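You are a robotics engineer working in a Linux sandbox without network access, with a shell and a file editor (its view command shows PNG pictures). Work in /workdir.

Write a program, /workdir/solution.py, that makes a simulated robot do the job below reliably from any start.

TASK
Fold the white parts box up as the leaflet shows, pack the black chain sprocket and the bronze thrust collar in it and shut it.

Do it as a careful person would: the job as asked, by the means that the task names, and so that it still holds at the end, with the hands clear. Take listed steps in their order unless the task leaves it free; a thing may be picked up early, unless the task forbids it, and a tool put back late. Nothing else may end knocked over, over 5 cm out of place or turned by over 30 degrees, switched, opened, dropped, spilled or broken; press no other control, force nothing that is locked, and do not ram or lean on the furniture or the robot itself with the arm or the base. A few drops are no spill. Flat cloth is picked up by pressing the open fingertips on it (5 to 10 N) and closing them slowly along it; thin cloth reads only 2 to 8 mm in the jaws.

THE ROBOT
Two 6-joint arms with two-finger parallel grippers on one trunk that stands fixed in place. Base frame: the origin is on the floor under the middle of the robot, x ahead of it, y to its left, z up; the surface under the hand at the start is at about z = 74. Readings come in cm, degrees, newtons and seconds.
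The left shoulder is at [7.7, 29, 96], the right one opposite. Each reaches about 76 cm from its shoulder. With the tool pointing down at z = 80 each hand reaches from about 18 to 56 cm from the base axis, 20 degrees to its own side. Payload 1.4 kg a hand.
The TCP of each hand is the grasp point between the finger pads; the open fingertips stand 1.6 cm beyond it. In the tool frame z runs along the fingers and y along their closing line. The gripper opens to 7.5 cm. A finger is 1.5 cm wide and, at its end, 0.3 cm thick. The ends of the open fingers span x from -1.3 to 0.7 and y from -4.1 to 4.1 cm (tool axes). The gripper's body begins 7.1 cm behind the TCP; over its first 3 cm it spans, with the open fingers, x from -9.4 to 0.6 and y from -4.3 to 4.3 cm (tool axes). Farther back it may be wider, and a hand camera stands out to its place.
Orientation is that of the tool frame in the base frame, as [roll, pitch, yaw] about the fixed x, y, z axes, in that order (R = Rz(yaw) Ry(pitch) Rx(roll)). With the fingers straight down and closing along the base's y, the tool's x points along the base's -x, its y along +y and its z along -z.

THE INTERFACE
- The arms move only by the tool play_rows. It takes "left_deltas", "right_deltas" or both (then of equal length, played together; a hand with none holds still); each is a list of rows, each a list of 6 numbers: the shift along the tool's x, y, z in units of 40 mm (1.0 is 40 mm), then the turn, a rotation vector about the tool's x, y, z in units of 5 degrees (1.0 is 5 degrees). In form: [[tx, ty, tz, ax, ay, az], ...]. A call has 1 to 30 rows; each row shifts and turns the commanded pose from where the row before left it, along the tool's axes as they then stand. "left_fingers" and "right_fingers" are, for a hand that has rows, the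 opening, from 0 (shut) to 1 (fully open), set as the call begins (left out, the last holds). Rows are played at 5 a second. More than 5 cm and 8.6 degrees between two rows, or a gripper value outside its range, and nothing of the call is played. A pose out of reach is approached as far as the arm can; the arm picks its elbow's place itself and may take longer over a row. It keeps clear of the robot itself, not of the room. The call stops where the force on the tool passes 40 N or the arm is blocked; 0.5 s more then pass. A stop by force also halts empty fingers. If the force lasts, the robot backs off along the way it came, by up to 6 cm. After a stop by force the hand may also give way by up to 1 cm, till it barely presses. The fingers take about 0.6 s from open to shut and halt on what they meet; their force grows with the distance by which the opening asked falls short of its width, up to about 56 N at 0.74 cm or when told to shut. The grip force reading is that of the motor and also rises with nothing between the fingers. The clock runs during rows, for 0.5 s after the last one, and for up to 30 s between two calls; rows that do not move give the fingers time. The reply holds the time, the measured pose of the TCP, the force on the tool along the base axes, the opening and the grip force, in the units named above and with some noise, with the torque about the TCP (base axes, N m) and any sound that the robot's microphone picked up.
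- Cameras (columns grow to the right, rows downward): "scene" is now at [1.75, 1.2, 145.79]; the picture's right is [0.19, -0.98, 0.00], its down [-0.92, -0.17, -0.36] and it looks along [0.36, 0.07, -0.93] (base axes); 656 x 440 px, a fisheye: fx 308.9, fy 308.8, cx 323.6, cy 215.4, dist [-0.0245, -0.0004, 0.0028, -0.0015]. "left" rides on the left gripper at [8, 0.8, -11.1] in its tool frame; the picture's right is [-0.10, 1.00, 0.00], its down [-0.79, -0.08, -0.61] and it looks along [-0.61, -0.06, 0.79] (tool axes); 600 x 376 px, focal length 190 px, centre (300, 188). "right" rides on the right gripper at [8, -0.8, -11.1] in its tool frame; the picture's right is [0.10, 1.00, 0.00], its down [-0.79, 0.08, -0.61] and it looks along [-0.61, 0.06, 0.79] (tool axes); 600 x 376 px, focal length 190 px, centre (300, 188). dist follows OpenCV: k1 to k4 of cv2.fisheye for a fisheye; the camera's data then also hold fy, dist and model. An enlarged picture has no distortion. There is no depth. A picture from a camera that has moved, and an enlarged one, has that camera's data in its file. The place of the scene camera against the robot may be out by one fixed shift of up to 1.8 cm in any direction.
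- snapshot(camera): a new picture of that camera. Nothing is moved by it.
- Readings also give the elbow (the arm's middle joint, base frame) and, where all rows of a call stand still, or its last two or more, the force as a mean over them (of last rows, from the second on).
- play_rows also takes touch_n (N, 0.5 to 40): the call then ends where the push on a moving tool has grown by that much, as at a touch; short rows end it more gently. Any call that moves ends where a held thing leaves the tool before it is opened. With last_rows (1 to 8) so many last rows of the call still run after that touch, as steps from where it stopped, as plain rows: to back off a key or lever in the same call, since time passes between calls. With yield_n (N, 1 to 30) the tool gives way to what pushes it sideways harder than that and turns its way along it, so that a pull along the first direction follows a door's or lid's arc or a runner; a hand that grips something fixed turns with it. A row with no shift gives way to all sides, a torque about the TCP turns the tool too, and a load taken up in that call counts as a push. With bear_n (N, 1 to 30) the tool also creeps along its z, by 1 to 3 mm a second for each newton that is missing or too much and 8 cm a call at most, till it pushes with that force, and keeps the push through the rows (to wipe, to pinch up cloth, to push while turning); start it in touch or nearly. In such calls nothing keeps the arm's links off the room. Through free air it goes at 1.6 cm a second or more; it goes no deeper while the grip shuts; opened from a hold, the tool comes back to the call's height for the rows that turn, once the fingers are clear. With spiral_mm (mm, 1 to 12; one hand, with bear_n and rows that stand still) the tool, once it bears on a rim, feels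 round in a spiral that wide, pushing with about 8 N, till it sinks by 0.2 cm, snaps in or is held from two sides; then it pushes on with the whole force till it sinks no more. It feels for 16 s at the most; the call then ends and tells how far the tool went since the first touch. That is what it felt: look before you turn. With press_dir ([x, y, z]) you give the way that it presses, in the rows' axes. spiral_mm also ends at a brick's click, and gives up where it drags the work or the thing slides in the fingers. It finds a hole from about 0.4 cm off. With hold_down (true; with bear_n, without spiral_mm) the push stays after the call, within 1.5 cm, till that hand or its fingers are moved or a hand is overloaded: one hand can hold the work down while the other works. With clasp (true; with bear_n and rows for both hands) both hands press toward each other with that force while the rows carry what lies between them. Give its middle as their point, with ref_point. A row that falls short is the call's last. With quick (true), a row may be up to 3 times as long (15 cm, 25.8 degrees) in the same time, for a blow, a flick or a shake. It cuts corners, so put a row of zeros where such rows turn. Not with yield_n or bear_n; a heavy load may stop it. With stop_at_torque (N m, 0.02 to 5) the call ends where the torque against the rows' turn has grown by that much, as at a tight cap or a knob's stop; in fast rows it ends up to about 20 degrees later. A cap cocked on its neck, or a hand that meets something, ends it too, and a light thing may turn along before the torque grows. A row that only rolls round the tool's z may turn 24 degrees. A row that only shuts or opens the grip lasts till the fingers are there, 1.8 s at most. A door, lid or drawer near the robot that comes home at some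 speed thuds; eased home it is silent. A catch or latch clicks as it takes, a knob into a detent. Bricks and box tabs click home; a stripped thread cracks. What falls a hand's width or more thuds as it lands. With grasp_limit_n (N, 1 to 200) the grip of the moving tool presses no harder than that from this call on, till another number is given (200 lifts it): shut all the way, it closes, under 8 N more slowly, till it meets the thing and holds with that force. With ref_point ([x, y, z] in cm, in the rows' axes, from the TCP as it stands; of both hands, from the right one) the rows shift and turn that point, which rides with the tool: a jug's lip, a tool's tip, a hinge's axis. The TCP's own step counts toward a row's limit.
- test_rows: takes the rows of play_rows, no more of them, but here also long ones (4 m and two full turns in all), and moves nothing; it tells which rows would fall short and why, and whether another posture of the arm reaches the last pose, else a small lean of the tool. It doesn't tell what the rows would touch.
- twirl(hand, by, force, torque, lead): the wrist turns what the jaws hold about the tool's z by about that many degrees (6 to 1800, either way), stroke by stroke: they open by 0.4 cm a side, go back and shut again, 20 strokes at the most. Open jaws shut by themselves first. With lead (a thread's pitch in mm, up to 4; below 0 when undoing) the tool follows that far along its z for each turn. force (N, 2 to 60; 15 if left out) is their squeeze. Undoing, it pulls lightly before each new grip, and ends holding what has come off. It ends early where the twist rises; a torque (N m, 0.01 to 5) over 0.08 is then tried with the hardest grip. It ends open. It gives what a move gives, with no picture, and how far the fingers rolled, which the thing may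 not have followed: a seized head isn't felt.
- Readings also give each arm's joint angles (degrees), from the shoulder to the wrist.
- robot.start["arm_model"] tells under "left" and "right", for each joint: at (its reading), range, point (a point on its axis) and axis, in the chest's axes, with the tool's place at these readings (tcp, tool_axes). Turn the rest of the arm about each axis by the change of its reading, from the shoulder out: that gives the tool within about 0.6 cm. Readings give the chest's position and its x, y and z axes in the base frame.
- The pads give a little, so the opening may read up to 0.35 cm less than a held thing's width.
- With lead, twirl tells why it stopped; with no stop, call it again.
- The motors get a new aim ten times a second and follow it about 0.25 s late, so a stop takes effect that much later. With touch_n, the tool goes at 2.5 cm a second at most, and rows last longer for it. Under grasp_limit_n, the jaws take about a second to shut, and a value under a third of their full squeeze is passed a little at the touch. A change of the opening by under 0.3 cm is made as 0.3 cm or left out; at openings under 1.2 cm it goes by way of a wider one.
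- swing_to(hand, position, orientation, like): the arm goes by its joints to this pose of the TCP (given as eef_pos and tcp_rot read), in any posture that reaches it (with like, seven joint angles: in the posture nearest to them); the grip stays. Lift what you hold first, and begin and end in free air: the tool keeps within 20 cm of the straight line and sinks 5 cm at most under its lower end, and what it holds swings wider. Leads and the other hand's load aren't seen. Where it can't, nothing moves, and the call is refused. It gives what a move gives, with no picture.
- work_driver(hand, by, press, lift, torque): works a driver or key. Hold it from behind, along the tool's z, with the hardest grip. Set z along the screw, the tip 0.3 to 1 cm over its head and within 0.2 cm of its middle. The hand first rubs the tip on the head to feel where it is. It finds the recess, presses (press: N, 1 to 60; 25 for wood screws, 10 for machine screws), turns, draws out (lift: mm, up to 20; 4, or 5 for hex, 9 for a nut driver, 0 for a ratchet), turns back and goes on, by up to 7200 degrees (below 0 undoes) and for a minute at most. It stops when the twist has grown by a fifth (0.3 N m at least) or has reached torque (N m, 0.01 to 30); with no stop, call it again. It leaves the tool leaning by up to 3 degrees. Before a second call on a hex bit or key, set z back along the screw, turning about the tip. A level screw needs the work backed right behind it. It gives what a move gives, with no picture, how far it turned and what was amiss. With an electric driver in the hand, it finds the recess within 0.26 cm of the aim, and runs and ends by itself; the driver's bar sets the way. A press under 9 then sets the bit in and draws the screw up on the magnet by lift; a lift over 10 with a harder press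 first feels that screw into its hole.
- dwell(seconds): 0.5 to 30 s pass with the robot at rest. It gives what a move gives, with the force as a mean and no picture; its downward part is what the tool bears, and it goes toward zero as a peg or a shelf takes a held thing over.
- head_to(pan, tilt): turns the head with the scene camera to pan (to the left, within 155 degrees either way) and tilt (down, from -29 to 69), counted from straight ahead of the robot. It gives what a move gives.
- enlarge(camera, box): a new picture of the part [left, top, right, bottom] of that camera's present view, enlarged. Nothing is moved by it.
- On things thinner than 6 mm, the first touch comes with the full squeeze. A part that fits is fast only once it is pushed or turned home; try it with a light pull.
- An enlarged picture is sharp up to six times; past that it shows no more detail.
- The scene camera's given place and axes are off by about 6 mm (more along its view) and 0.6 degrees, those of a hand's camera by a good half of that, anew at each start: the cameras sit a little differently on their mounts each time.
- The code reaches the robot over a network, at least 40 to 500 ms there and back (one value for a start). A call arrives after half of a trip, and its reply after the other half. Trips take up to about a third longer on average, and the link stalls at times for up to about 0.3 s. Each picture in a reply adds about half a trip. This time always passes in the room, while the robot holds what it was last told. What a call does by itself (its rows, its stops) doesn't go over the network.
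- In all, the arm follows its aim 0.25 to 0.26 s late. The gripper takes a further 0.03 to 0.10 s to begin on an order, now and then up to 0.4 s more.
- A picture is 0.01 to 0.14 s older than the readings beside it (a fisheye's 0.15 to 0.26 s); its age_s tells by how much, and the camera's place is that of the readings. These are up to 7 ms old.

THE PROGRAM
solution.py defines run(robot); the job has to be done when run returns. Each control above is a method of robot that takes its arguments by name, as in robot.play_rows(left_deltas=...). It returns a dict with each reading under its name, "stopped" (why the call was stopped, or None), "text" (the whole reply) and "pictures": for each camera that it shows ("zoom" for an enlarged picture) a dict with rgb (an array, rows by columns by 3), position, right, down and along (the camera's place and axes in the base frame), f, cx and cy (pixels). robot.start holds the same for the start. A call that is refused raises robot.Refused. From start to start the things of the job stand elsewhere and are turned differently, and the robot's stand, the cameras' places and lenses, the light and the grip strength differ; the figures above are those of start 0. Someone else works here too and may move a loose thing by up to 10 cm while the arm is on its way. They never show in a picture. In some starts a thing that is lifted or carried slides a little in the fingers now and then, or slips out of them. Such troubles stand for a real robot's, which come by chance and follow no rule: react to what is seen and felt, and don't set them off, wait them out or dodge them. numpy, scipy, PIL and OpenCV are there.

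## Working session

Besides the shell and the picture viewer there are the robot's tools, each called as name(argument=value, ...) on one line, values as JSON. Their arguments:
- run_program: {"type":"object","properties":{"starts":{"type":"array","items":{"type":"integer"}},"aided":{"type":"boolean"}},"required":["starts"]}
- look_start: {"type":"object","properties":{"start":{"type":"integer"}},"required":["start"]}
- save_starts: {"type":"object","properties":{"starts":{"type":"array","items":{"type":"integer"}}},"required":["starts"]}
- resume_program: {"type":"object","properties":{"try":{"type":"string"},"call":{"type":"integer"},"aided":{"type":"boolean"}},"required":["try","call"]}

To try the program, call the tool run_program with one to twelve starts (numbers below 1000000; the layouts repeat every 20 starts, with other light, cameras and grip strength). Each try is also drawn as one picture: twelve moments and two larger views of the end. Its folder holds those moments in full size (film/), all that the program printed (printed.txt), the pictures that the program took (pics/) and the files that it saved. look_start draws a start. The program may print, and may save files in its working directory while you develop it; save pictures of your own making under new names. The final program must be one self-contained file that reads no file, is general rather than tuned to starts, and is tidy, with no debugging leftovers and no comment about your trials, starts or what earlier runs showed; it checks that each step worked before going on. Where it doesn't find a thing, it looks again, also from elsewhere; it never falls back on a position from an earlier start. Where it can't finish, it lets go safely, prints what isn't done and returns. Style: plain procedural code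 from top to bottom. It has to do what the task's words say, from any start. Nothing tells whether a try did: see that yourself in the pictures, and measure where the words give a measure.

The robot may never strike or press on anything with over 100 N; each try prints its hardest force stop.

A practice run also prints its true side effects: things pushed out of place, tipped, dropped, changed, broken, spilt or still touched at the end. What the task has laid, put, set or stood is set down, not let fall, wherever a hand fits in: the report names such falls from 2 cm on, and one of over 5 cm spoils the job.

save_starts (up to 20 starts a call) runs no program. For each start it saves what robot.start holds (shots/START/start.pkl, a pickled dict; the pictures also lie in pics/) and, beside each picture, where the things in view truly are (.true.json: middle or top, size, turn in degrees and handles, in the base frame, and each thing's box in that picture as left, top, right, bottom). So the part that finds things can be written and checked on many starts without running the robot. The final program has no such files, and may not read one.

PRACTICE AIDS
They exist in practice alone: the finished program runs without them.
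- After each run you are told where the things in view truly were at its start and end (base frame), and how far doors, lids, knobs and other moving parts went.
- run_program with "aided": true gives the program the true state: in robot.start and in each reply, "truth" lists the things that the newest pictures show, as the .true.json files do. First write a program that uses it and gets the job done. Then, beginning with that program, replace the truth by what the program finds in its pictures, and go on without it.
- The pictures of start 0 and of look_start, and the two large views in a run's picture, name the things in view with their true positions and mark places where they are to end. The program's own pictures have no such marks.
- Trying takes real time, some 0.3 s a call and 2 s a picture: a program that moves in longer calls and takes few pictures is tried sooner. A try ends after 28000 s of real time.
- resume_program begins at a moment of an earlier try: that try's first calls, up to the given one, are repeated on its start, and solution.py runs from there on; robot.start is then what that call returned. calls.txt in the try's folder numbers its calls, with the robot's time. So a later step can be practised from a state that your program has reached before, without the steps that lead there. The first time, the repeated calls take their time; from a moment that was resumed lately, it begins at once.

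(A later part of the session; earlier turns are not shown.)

```bash
cd /workdir; cat src/d_vision.py src/e_plan.py
```

```text
# ---------------------------------------------------------------- seeing the box

APEX = np.array([0.6, 0.15, 1.6])  # the corner of a fingertip that the hand's camera sees
SLOP = np.radians([0.1, 0.1, 0.1, 0.25, 0.25, 0.25])  # the joints' play from one picture to the next


def make_view(name, picture):
    """A picture, its camera's data and the state of the arms as it was taken."""
    red, green, blue = np.moveaxis(picture["rgb"].astype(np.float32), 2, 0)
    return SimpleNamespace(
        name=name, rgb=picture["rgb"], dist=picture.get("dist"),
        white=cv2.GaussianBlur(np.maximum(np.minimum(green, blue) - 0.5 * red, 0), (0, 0), 0.6),
        f=np.array([picture["f"], picture.get("fy", picture["f"])]),
        centre=np.array([picture["cx"], picture["cy"]]) - 0.5,
        p=np.array(picture["position"], float),
        R=Rotation.from_matrix(np.array([picture[k] for k in ("right", "down", "along")]).T).as_matrix(),
        arms={arm.hand: (arm.q, arm.sent - arm.q, arm.opening) for arm in S.arms.values()})


def link_angles(arm, q, pull, x):
    """Where the links truly are when the motors read q and are pulled that far further."""
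    return q + x[MOUNT[arm.hand]][:6] + sag(arm, q) - BACKLASH * np.clip(pull, -0.03, 0.03)


def turning(axes, pivots):
    """Twists (turn, then shift of the origin) of rotations about these lines."""
    return np.c_[axes, np.cross(pivots, axes)]


def shifting(axes):
    return np.c_[0 * axes, axes]


def camera_pose(view, x):
    """The camera's true place and axes, and how each entry of the estimate would move it."""
    twists, mount = np.zeros((len(x), 6)), x[MOUNT[view.name]][-6:]
    if view.name == "scene":
        eye, axes, frame = view.p + mount[:3], matrix(mount[3:]) @ view.R, np.eye(3)
        twists[PLAY] = np.r_[shifting(frame) * 5, turning(frame, eye) * 0.05]
    else:
        arm, (q, pull, _) = S.arms[view.name], view.arms[view.name]
        _, _, p, R = forward(arm, q)
        points, joint_axes, tcp, frame = forward(arm, link_angles(arm, q, pull, x) + x[PLAY])
        eye = tcp + frame @ ((view.p - p) @ R + mount[:3])
        axes = frame @ matrix(mount[3:]) @ R.T @ view.R
        twists[PLAY] = twists[MOUNT[view.name]][:6] = turning(joint_axes, points)
    twists[MOUNT[view.name]][-6:] = np.r_[shifting(frame.T), turning(frame.T, eye)]
    return eye, axes, twists


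def project(view, eye, axes, points):
    x, y, z = np.moveaxis((points - eye) @ axes, -1, 0)
    if view.dist is None:
        scale = 1 / np.maximum(z, 0.1)
    else:
        r = np.maximum(np.hypot(x, y), 1e-9)
        t = np.arctan2(r, z)
        scale = t * np.polyval([*view.dist[::-1], 1], t * t) / r
    return np.stack([x * scale, y * scale], -1) * view.f + view.centre


def sample(image, pixels):
    return map_coordinates(image, [pixels[..., 1], pixels[..., 0]], order=1, mode="nearest")


def in_plain_view(view, x, eye, points, pixels):
    """Which points lie in the picture and are hidden by neither arm."""
    height, width = view.white.shape
    free = np.all((pixels > 4) & (pixels < [width - 5, height - 5]), -1) & ~behind_fingers(view, pixels)
    rays = (points - eye) / norm(points - eye)[..., None]
    for hand, (q, pull, opening) in view.arms.items():
        if hand != view.name:
            centres, radii = balls(S.arms[hand], link_angles(S.arms[hand], q, pull, x), opening)
            along = np.clip(rays @ (centres - eye).T, 0, norm(points - eye)[..., None])
            free &= np.all(norm(centres - eye) ** 2 - along ** 2 > (radii + 0.8) ** 2, -1)
    return free


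def behind_fingers(view, pixels):
    """Which pixels of a hand's camera its own gripper may fill."""
    rows, across = pixels[..., 1], abs(pixels[..., 0] - 300)
    if view.name == "scene":
        return np.zeros(rows.shape, bool)
    half_width = np.interp(rows, [150, 200, 240, 275, 376], [12, 38, 70, 125, 135])
    opening = view.arms[view.name][2]
    between = (rows < 238) & (across < 6.3 * opening - 8)
    return (rows > 150) & (across < half_width + 9 * opening) & ~between


def panels_on_rays(frames, eye, points, margin):
    """Whether another panel lies before, or behind, each rim point as seen from the eye."""
    before, behind = np.zeros((2, len(points)), bool)
    for k, (R, t) in enumerate(zip(*frames[:2])):
        start, rays = (eye - t) @ R, (points - eye) @ R
        reach = -start[2] / np.where(abs(rays[:, 2]) < 1e-6, 1e-6, rays[:, 2])
        outline = np.array(PANELS[NAMES[k]][3])
        sides = np.roll(outline, -1, axis=0) - outline
        outward = sides[:, ::-1] * [1, -1] / norm(sides)[:, None]
        beyond = (start + rays * reach[:, None])[:, :2] @ outward.T - (outline * outward).sum(1)
        hit = (beyond.max(1) < margin) & (EDGE_PANEL != k) & (reach > 0)
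        before |= hit & (reach < 1)
        behind |= hit & (reach >= 1)
    return before, behind


def edges_in_view(view, x, doubtful=()):
    """The rims that should show as steps from white to dark, but for those that doubtful creases move."""
    frames, (eye, axes, twists) = panel_frames(x), camera_pose(view, x)
    R = frames[0][EDGE_PANEL]
    points = np.einsum("nij,nj->ni", R, EDGE) + frames[1][EDGE_PANEL]
    outward, to_eye = np.einsum("nij,nj->ni", R, EDGE_OUT), (eye - points) / norm(eye - points)[:, None]
    face = R[:, :, 2] * np.sign(np.where(EDGE_FOLDED, (to_eye * R[:, :, 2]).sum(1), EDGE[:, 2]))[:, None]
    face_on, cut_on = (to_eye * face).sum(1), (to_eye * outward).sum(1)
    darkward = outward * face_on[:, None] - face * cut_on[:, None]
    rounded = points + 1.1 * HALF_CARD * darkward * (EDGE_FOLDED / norm(darkward))[:, None]
    pixels = project(view, eye, axes, points)
    slopes = np.stack([project(view, eye, axes, points + 0.01 * e) - pixels for e in np.eye(3)], -1) * 100
    along = np.einsum("nij,nj->ni", slopes, np.cross(face, outward))
    across = along[:, ::-1] * [1, -1] / (norm(along)[:, None] + 1e-9)
    across *= np.sign(np.einsum("ni,nij,nj->n", across, slopes, darkward))[:, None]
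    gradient = np.einsum("ni,nij->nj", across, slopes)
    cut_width = -2 * HALF_CARD * (gradient * face).sum(1)
    beside = 2.5 * gradient / (norm(gradient)[:, None] ** 2 + 1e-9)
    hidden = panels_on_rays(frames, eye, rounded, 0.15)[0]
    covered, backed = panels_on_rays(frames, eye, rounded + beside, 0.15)
    white = (face_on > 0.15) | panels_on_rays(frames, eye, points - beside, -0.15)[1]
    on_table = eye[0] + to_eye[:, 0] * (eye[2] - TABLE) / -np.maximum(to_eye[:, 2], 0.01) > S.table_edge + 2
    clear = ~hidden & ~covered & ~MOVES[:, [NAMES.index(name) for name in doubtful]].any(1)[EDGE_PANEL]
    lit = ~EDGE_FOLDED | (face[:, 2] > 0.5) | (points[:, 2] > TABLE + 5.4)
    outline = clear & (face_on > 0.15) & ~backed & on_table & lit
    seen = (outline | clear & white & (cut_width > 1.5) & ~EDGE_FOLDED) & ((points - eye) @ axes[:, 2] > 2)
    seen &= in_plain_view(view, x, eye, points, pixels)
    box = np.zeros_like(twists)
    box[:2], box[2:17] = shifting(np.eye(3)[:2]), turning(*frames[2:])
    wrench = np.c_[np.cross(points, gradient), gradient]
    jacobian = wrench @ (box - twists).T
    jacobian[:, CREASES] *= MOVES[EDGE_PANEL, 1:]
    glare = to_eye[:, 2] < 0.55  # the table behind these may shine as brightly as the card
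    return SimpleNamespace(seen=seen, glare=glare, outline=outline, points=points, outward=outward,
                           pixels=pixels, across=across, jacobian=jacobian)


def find_steps(view, pixels, across, reach):
    """The offset and height of the best step from white to dark within reach of each pixel."""
    half = max(2, int(reach / 2))
    offsets = np.arange(-2 * reach - half, 2 * reach + half + 1) * 0.5
    line, along = pixels[:, None] + across[:, None] * offsets[:, None], across[:, None, ::-1] * [1, -1]
    profiles = np.mean([sample(view.white, line + k * along) for k in (-2, 0, 2)], 0)
    kernel = np.r_[np.ones(half), 0, -np.ones(half)] / half
    steps = np.lib.stride_tricks.sliding_window_view(profiles, len(kernel), axis=1) @ kernel
    offsets = offsets[half:-half]
    best = np.clip((steps * (1 - 0.3 * (offsets / reach) ** 2)).argmax(1), 1, len(offsets) - 2)
    low, peak, high = (steps[np.arange(len(best)), best + k] for k in (-1, 0, 1))
    return offsets[best] + np.clip(0.25 * (low - high) / np.minimum(low - 2 * peak + high, -1e-6), -0.5, 0.5), peak


def fit(view, x, prior, covariance, reaches, doubtful=()):
    """Moves the estimate x until the edges lie on the picture's. Also tells which of them do."""
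    trust = np.linalg.inv(covariance)
    for reach in reaches:
        edges = edges_in_view(view, x, doubtful)
        offset, height = find_steps(view, edges.pixels, edges.across, reach)
        found = edges.seen & (height > max(8, 0.3 * np.percentile(np.r_[0, height[edges.seen]], 80)))
        J, change = edges.jacobian, np.zeros(len(x))
        for scale in np.maximum(0.5, reach * 0.5 * 0.7 ** np.arange(5)):
            weight = 0.15 * found / (1 + ((offset - J @ change) / scale) ** 2) ** 2 / scale ** 2
            information = (J.T * weight) @ J + trust
            change = np.linalg.solve(information, (J.T * weight) @ offset + trust @ (prior - x))
        x = x + change
    return x, np.linalg.inv(information), found | edges.seen & ~edges.glare, found & (abs(offset - J @ change) < 1)


def start_estimate(x, y, yaw):
    hand = np.r_[np.radians([2, 2, 2, 2.5, 2.5, 2.5]), 0.35, 0.3, 0.4, np.radians([0.4] * 3)]
    S.x = np.r_[x, y, yaw, np.zeros(50)]
    S.cov = np.diag(np.r_[2, 2, 0.05, [0.002] * 14, hand, hand, [1.2] * 3, [0.012] * 3, [1] * 6] ** 2)


def loosen(slots, spread):
    """Makes the estimate that much less sure of these entries."""
    S.cov[slots, slots] += np.diag(np.broadcast_to(np.square(spread), np.shape(S.x[slots])))


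def fingertip_pixel(view, expected):
    """The apex of the dark finger that points up the picture near this pixel, or None."""
    corner = np.round(expected).astype(int) - 16
    patch = view.rgb[corner[1]:corner[1] + 36, corner[0]:corner[0] + 33, 0].astype(np.float32)
    patch = cv2.GaussianBlur(cv2.resize(patch, None, fx=4, fy=4, interpolation=cv2.INTER_CUBIC), (0, 0), 2)
    finger, ground = np.percentile(patch[-8:], 10), np.median(patch)
    labels = cv2.connectedComponents((patch < (finger + ground) / 2).astype(np.uint8))[1]
    rows, columns = np.nonzero(labels == labels[-1, patch[-1].argmin()])
    widths = np.bincount(rows - rows.min(), minlength=13)
    if ground < 1.6 * finger or rows.min() < 4 or widths[6] < 14 or not 18 <= widths[12] <= 28:
        return None
    return corner + (np.array([columns[rows < rows.min() + 5].mean(), rows.min() - 0.5]) - 1.5) / 4


def fit_fingertips(view):
    """Places a hand's camera against its own fingertips."""
    arm, slots = S.arms[view.name], np.r_[MOUNT[view.name]][6:]
    _, _, p, R = forward(arm, link_angles(arm, *view.arms[arm.hand][:2], S.x) + S.x[PLAY])
    for side in (-1, 1):
        tip = p + R @ (APEX * [1, side, 1] + [0, side * arm.opening / 2, 0])
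        expected, *moved = [project(view, *camera_pose(view, x)[:2], tip)
                            for x in [S.x, *(S.x + 1e-4 * np.eye(len(S.x))[slots])]]
        found = fingertip_pixel(view, expected)
        if found is not None:
            J = np.zeros((2, len(S.x)))
            J[:, slots] = (moved - expected).T / 1e-4
            gain = S.cov @ J.T @ np.linalg.inv(J @ S.cov @ J.T + 0.7 ** 2 * np.eye(2))
            S.x, S.cov = S.x + gain @ (found - expected), S.cov - gain @ J @ S.cov


def search_pose(view, x, shift, turn, step, doubtful=()):
    """Tries the box in all places this near to x; gives the one where its outline shows best."""
    edges, (eye, axes, _) = edges_in_view(view, x, doubtful), camera_pose(view, x)
    chosen = np.nonzero(edges.outline & ((EDGE_PANEL > 0) | (step < 0.6)))[0][::2]
    rim = edges.points[chosen] - [*x[:2], 0]
    outward = edges.outward[chosen] * np.where(EDGE_PANEL[chosen] > 0, 0.8 * step, 0.24)[:, None]
    rows, columns = np.indices(view.white.shape)
    light = np.pad(np.log(view.white + 5), 1, constant_values=np.nan)
    light[1:-1, 1:-1][behind_fingers(view, np.stack([columns, rows], -1))] = np.nan
    steps = np.arange(-(shift // step), shift // step + 1) * step
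    places = np.stack(np.meshgrid(steps, steps, [0]), -1).reshape(-1, 1, 3)
    best, pose = -np.inf, x[POSE]
    for yaw in np.arange(-(turn // (3 * step)), turn // (3 * step) + 1) * 3 * step:
        sides = []
        for side in (-1.3, 1):
            points = (rim + side * outward) @ spin(2, np.radians(yaw)).T + places + [*x[:2], 0]
            pixels = np.clip(project(view, eye, axes, points) + 1.5, 0, np.array(light.shape[::-1]) - 1).astype(int)
            sides.append(light[pixels[..., 1], pixels[..., 0]])
        score = np.nansum(np.clip(sides[0] - sides[1], -0.2, 0.4) - 0.1, 1) - 0.05 * norm(places[:, 0])
        if score.max() - 0.01 * abs(yaw) > best:
            best, pose = score.max() - 0.01 * abs(yaw), x[POSE] + places[score.argmax(), 0] + [0, 0, np.radians(yaw)]
    return np.r_[pose, x[3:]]


def search_angles(view, x, ranges):
    """Tries these creases at all angles in their ranges; gives the estimate where the edges show best."""
    grid = list(product(*[np.linspace(low, high, int((high - low) / 3) + 1) for low, high in ranges.values()]))
    trials, heights = np.tile(x, (len(grid), 1)), []
    trials[:, [SLOT[name] for name in ranges]] = np.radians(grid)
    for trial in trials:
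        edges = edges_in_view(view, trial)
        offset, height = find_steps(view, edges.pixels[edges.seen], edges.across[edges.seen], 3)
        heights.append(height * np.exp(-(offset / 2.5) ** 2))
    full = 0.7 * np.percentile(np.concatenate(heights + [[15]]), 90)
    scores = [np.sum(np.clip(height / full, 0, 1) - 0.4) for height in heights]
    return trials[np.argmax(scores - 1.5 * abs(trials - x).sum(1))]


def forget(slots, spread):
    S.cov[slots] = S.cov[:, slots] = 0
    loosen(slots, spread)


def match(view, creases, cov, roughly):
    """A new estimate that suits the picture, with the share of the edges that it finds."""
    x, prior, cov = S.x.copy(), S.x.copy(), cov.copy()
    if roughly:
        x = fit(view, search_pose(view, x, 6, 9, 0.75), prior, cov, (16, 12))[0]
    elif cov[0, 0] > 0.5:
        x = search_pose(view, x, min(5, 2 * cov[0, 0] ** 0.5), 100 * cov[2, 2] ** 0.5, 0.5, creases)
    x = fit(view, x, prior, cov, (9, 5, 3), creases)[0]
    for wall in dict.fromkeys(lineage(name)[-2] for name in creases):
        x = search_angles(view, x, {name: creases[name] for name in creases if wall in lineage(name)})
    for slot in map(SLOT.get, creases):
        prior[slot] = x[slot]
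        cov[slot] = cov[:, slot] = 0
        cov[slot, slot] = 0.01
    x, cov, seen, good = fit(view, x, prior, cov, (4, 3, 2))
    return SimpleNamespace(x=x, cov=cov, good=good, share=good.sum() / max(seen.sum(), 50))


def see(view, creases, roughly=False):
    """Updates the estimate from a picture; creases gives ranges for those whose angles are in doubt."""
    S.x[PLAY] = 0
    forget(PLAY, SLOP)
    loosen(CREASES, 0.02 * (S.x[CREASES] > 0.1))
    best = match(view, creases, S.cov, roughly)
    if best.share < 0.8:
        loosen(PLAY, 5 * SLOP)
        unmoved = S.cov.copy()
        loosen(POSE, [1.5, 1.5, 0.07])
        for cov, enough in ((S.cov, 0.8), (unmoved, 0.6)):
            if best.share < enough:
                best = max(best, match(view, creases, cov, roughly), key=lambda found: found.share)
    lid = np.degrees(best.x[SLOT["back"]] + best.x[SLOT["lid"]])
    if best.share < (np.interp(lid, [120, 175], [0.55, 0.3]) if angle("front") > 45 else 0.68):  # folded, it shows less
        return False
    S.x, S.cov, S.good, S.share = best.x, best.cov, best.good, best.share
    return True


# ---------------------------------------------------------------- placing the box within the arms' reach

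def plate_gap(points):
    """Distance from the robot's own base plate."""
    beyond = points[..., ::2] - [17.8, 86.5]
    return norm(np.maximum(beyond, 0)) + np.minimum(beyond.max(-1), 0)


def room_gap(points):
    """Distance from the base plate, from the leaflet and from the top of the higher bench at the table's end."""
    x, y, z = np.moveaxis(points, -1, 0)
    along, behind, up = np.moveaxis((points - S.leaflet.foot) @ S.leaflet.axes, -1, 0)
    leaflet = np.max([-behind, abs(along) - S.leaflet.half_width, up - 32], 0) - 0.7
    bench = np.max([S.table_edge + 26 - x, y - S.table_end - 3, abs(z - 91) - 9], 0)
    return np.min([plate_gap(points), leaflet, bench], 0)


def parts_gap(points):
    """Distance from the parts that lie on the table."""
    gaps = [norm(points - [*place, TABLE]) - 2.8 for place in S.parts]
    return np.min(gaps + [np.full(points.shape[:-1], 99)], 0)


def blank_rims(boxes):
    """Points along the blank's edges with the box in each of these places."""
    turns, shifts = panel_frames(np.r_[0, 0, 0, S.x[3:]])[:2]
    rim = (np.einsum("nij,nj->ni", turns[EDGE_PANEL], EDGE) + shifts[EDGE_PANEL])[::8]
    return (spin(2, boxes[:, None, 2]) @ rim[..., None])[..., 0] + np.c_[boxes[:, :2], 0 * boxes[:, 0]][:, None]


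def margins(way, boxes):
    """How easily (1 is enough) the arms take a way's poses with the box in each of these places."""
    turn, shift = spin(2, boxes[:, None, 2]), np.c_[boxes[:, :2], np.full(len(boxes), TABLE)][:, None]
    aims = []
    for arm, poses, _ in way.poses:
        points, R = map(np.array, zip(*poses))
        aims.append(aims_for(arm, (turn @ points[..., None])[..., 0] + shift, turn @ R))
    margin = np.min([slack(arm, q).min(1) / 4 for (arm, _, _), q in zip(way.poses, aims)], 0)
    for group in np.array_split(np.nonzero(margin > 0)[0], len(boxes) // 100 + 1):
        if not len(group):
            continue
        bodies = [balls(arm, q[group], opening) for (arm, _, opening), q in zip(way.poses, aims)]
        gaps = [(np.minimum(room_gap(centres), parts_gap(centres)) - radii).min((1, 2)) for centres, radii in bodies]
        if len(bodies) == 2:
            (a, radii), (b, _) = bodies
            gaps.append((norm(a[:, :, :, None] - b[:, :, None]) - radii[:, None] - radii).min((1, 2, 3)) - 4.5)
        margin[group] = np.minimum(margin[group], np.min(gaps, 0))
    return margin


def blank_margins(boxes):
    """How well (1 is enough) the blank lies on the table and clear of other things in these places."""
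    points = blank_rims(boxes)
    height = points[..., 2] - TABLE
    under_plate = np.where(height < 4, 5, 1) * (points[..., 0] < 25)
    gaps = np.minimum(room_gap(points + under_plate[..., None] * [1, 0, 0]), parts_gap(points) - 1.2 - 0.9 * height)
    spine = spin(2, boxes[:, None, 2])[..., :2, :2] @ np.array(mirrored([(6, -14), (6, 24)]))[..., None]
    on_table = spine[..., 0] + boxes[:, None, :2] - [S.table_edge, S.table_end]
    return np.minimum(gaps.min(1), on_table.min((1, 2)))


SLIP = 0.2  # how much farther pressing fingertips go than the blank under them


def ways_to_shift(by_wall):
    """Holds for moving the box: on a side wall that stands, or on its floor."""
    if by_wall:
        holds = [(np.array([s * 8, 0, 3.2]), pointing(heading))
                 for s in (-1, 1) if angle(("side", s)) > 66 for heading in (90, 270)]
    else:
        holds = [(np.array([0, 0, 0.3]), pointing(heading)) for heading in (0, 90, 180, 270)]
    return [SimpleNamespace(arm=arm, hold=(point, R), ready=(np.r_[point[:2], 9], R),
                            poses=[(arm, [(point, R), (np.r_[point[:2], 9], R)], 6)])
            for arm in S.arms.values() for point, R in holds]


def drag(way, goal):
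    """Slides the flat blank there under the open fingertips."""
    shift, press = np.r_[goal[:2] - S.x[:2], 0], 9
    touch_down(way.arm, way.hold, press)
    way.arm.force = 0.6 * press * shift / max(norm(shift), 3) - [0, 0, press]
    S.x[POSE] += (1 + SLIP) * shift
    move(way.arm, [way.hold])
    move(way.arm, [way.hold], force=[0, 0, -press], rows=2)
    move(way.arm, [(way.hold[0] + [0, 0, 0.3], way.hold[1])], force=[0, 0, 0], rows=2)
    S.x[POSE] -= SLIP * shift
    forget(POSE, [2.2, 2.2, 0.1])


def carry(way, goal):
    """Slides and turns the box there by a side wall."""
    if angle("front") < 45:
        S.doubt = {**S.doubt, ("side", int(np.sign(way.hold[0][0]))): (30, 96)}
    move(way.arm, [way.hold])
    move(way.arm, [way.hold], opening=0, rows=4, grasp_limit_n=45)
    if way.arm.opening > 1:
        raise Failed("the side wall isn't in the fingers")
    S.x[POSE] = goal
    move(way.arm, [way.hold], turn_speed=20)
    move(way.arm, [way.hold], opening=4, rows=2)
    forget(POSE, [1.2, 1.2, 0.07])


def shift_box(ways, least, by_wall):
    """Moves the box to where one of these ways is that easy, and the next steps too. Tells whether it could."""
    here, holds = S.x[None, POSE], ways_to_shift(by_wall)
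    if not holds:
        return False
    yaws = S.x[2] + np.radians(np.arange(-48, 49, 8) if by_wall else 0)
    boxes = np.stack(np.meshgrid(np.arange(26, 47, 1.5), np.arange(-12, 36, 3.0), yaws), -1).reshape(-1, 3)
    boxes = boxes[blank_margins(boxes) > 1.5 * least - 0.8]
    boxes = boxes[blank_margins((boxes + here) / 2) > min(0, 1.5 * least - 0.8, *blank_margins(here))]
    ends = boxes + (0 if by_wall else SLIP) * (boxes - here)
    reach = np.array([np.minimum(margins(hold, ends), margins(hold, here)) for hold in holds])
    suited = (reach.max(0) > 0.7) & (np.max([margins(way, boxes) for way in ways], 0) > least)
    if not suited.any():
        return False
    score = 100 * suited - 0.025 * norm(boxes[:, :2] - here[:, :2]) - abs(boxes[:, 2] - here[:, 2])
    for step, weight in zip([ways] + S.next_steps, (1, 0.5, 0.5, 0.5, 0.5)):
        ease = np.max([margins(way, boxes[suited]) for way in step], 0)
        score[suited] += weight * np.clip(ease, 0, 2.5)
        suited[suited] = ease > 1.5
    hold = holds[reach[:, score.argmax()].argmax()]
    travel(hold.arm, *hold.ready, OPEN)
    look(hold.arm)
    (carry if by_wall else drag)(hold, boxes[score.argmax()])
    move(hold.arm, [hold.ready])
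    look(hold.arm)
    return True


def station(ways):
    """The best of these ways to do a step, after moving the box to where there is a good one."""
    for least in (1, 0.7, 0.5, 0.4, 0.3, 0.2, 0.1):
        ease = [margins(way, S.x[None, POSE])[0] for way in ways]
        if min(max(ease), blank_margins(S.x[None, POSE])[0] + 1.5) > least or angle("back") > 40:
            return ways[np.argmax(ease)]
        if not shift_box(ways, least, by_wall=True) and S.parts:
            shift_box(ways, least, by_wall=False)
    raise Failed("the box can't be brought within reach")


def arrive(ways):
    """The way to do a step, with its hand over its place and the box seen from there."""
    for least in (0.45, 0.25, 0):
        last = S.way if S.doubt and any(way is S.way for way in ways) else None
        S.way = way = last or station(ways)
        travel(way.arm, *way.ready, OPEN)
        look(way.arm)
        if margins(way, S.x[None, POSE])[0] > least or angle("back") > 40:
            return way
    raise Failed("the box doesn't stay within reach")
```

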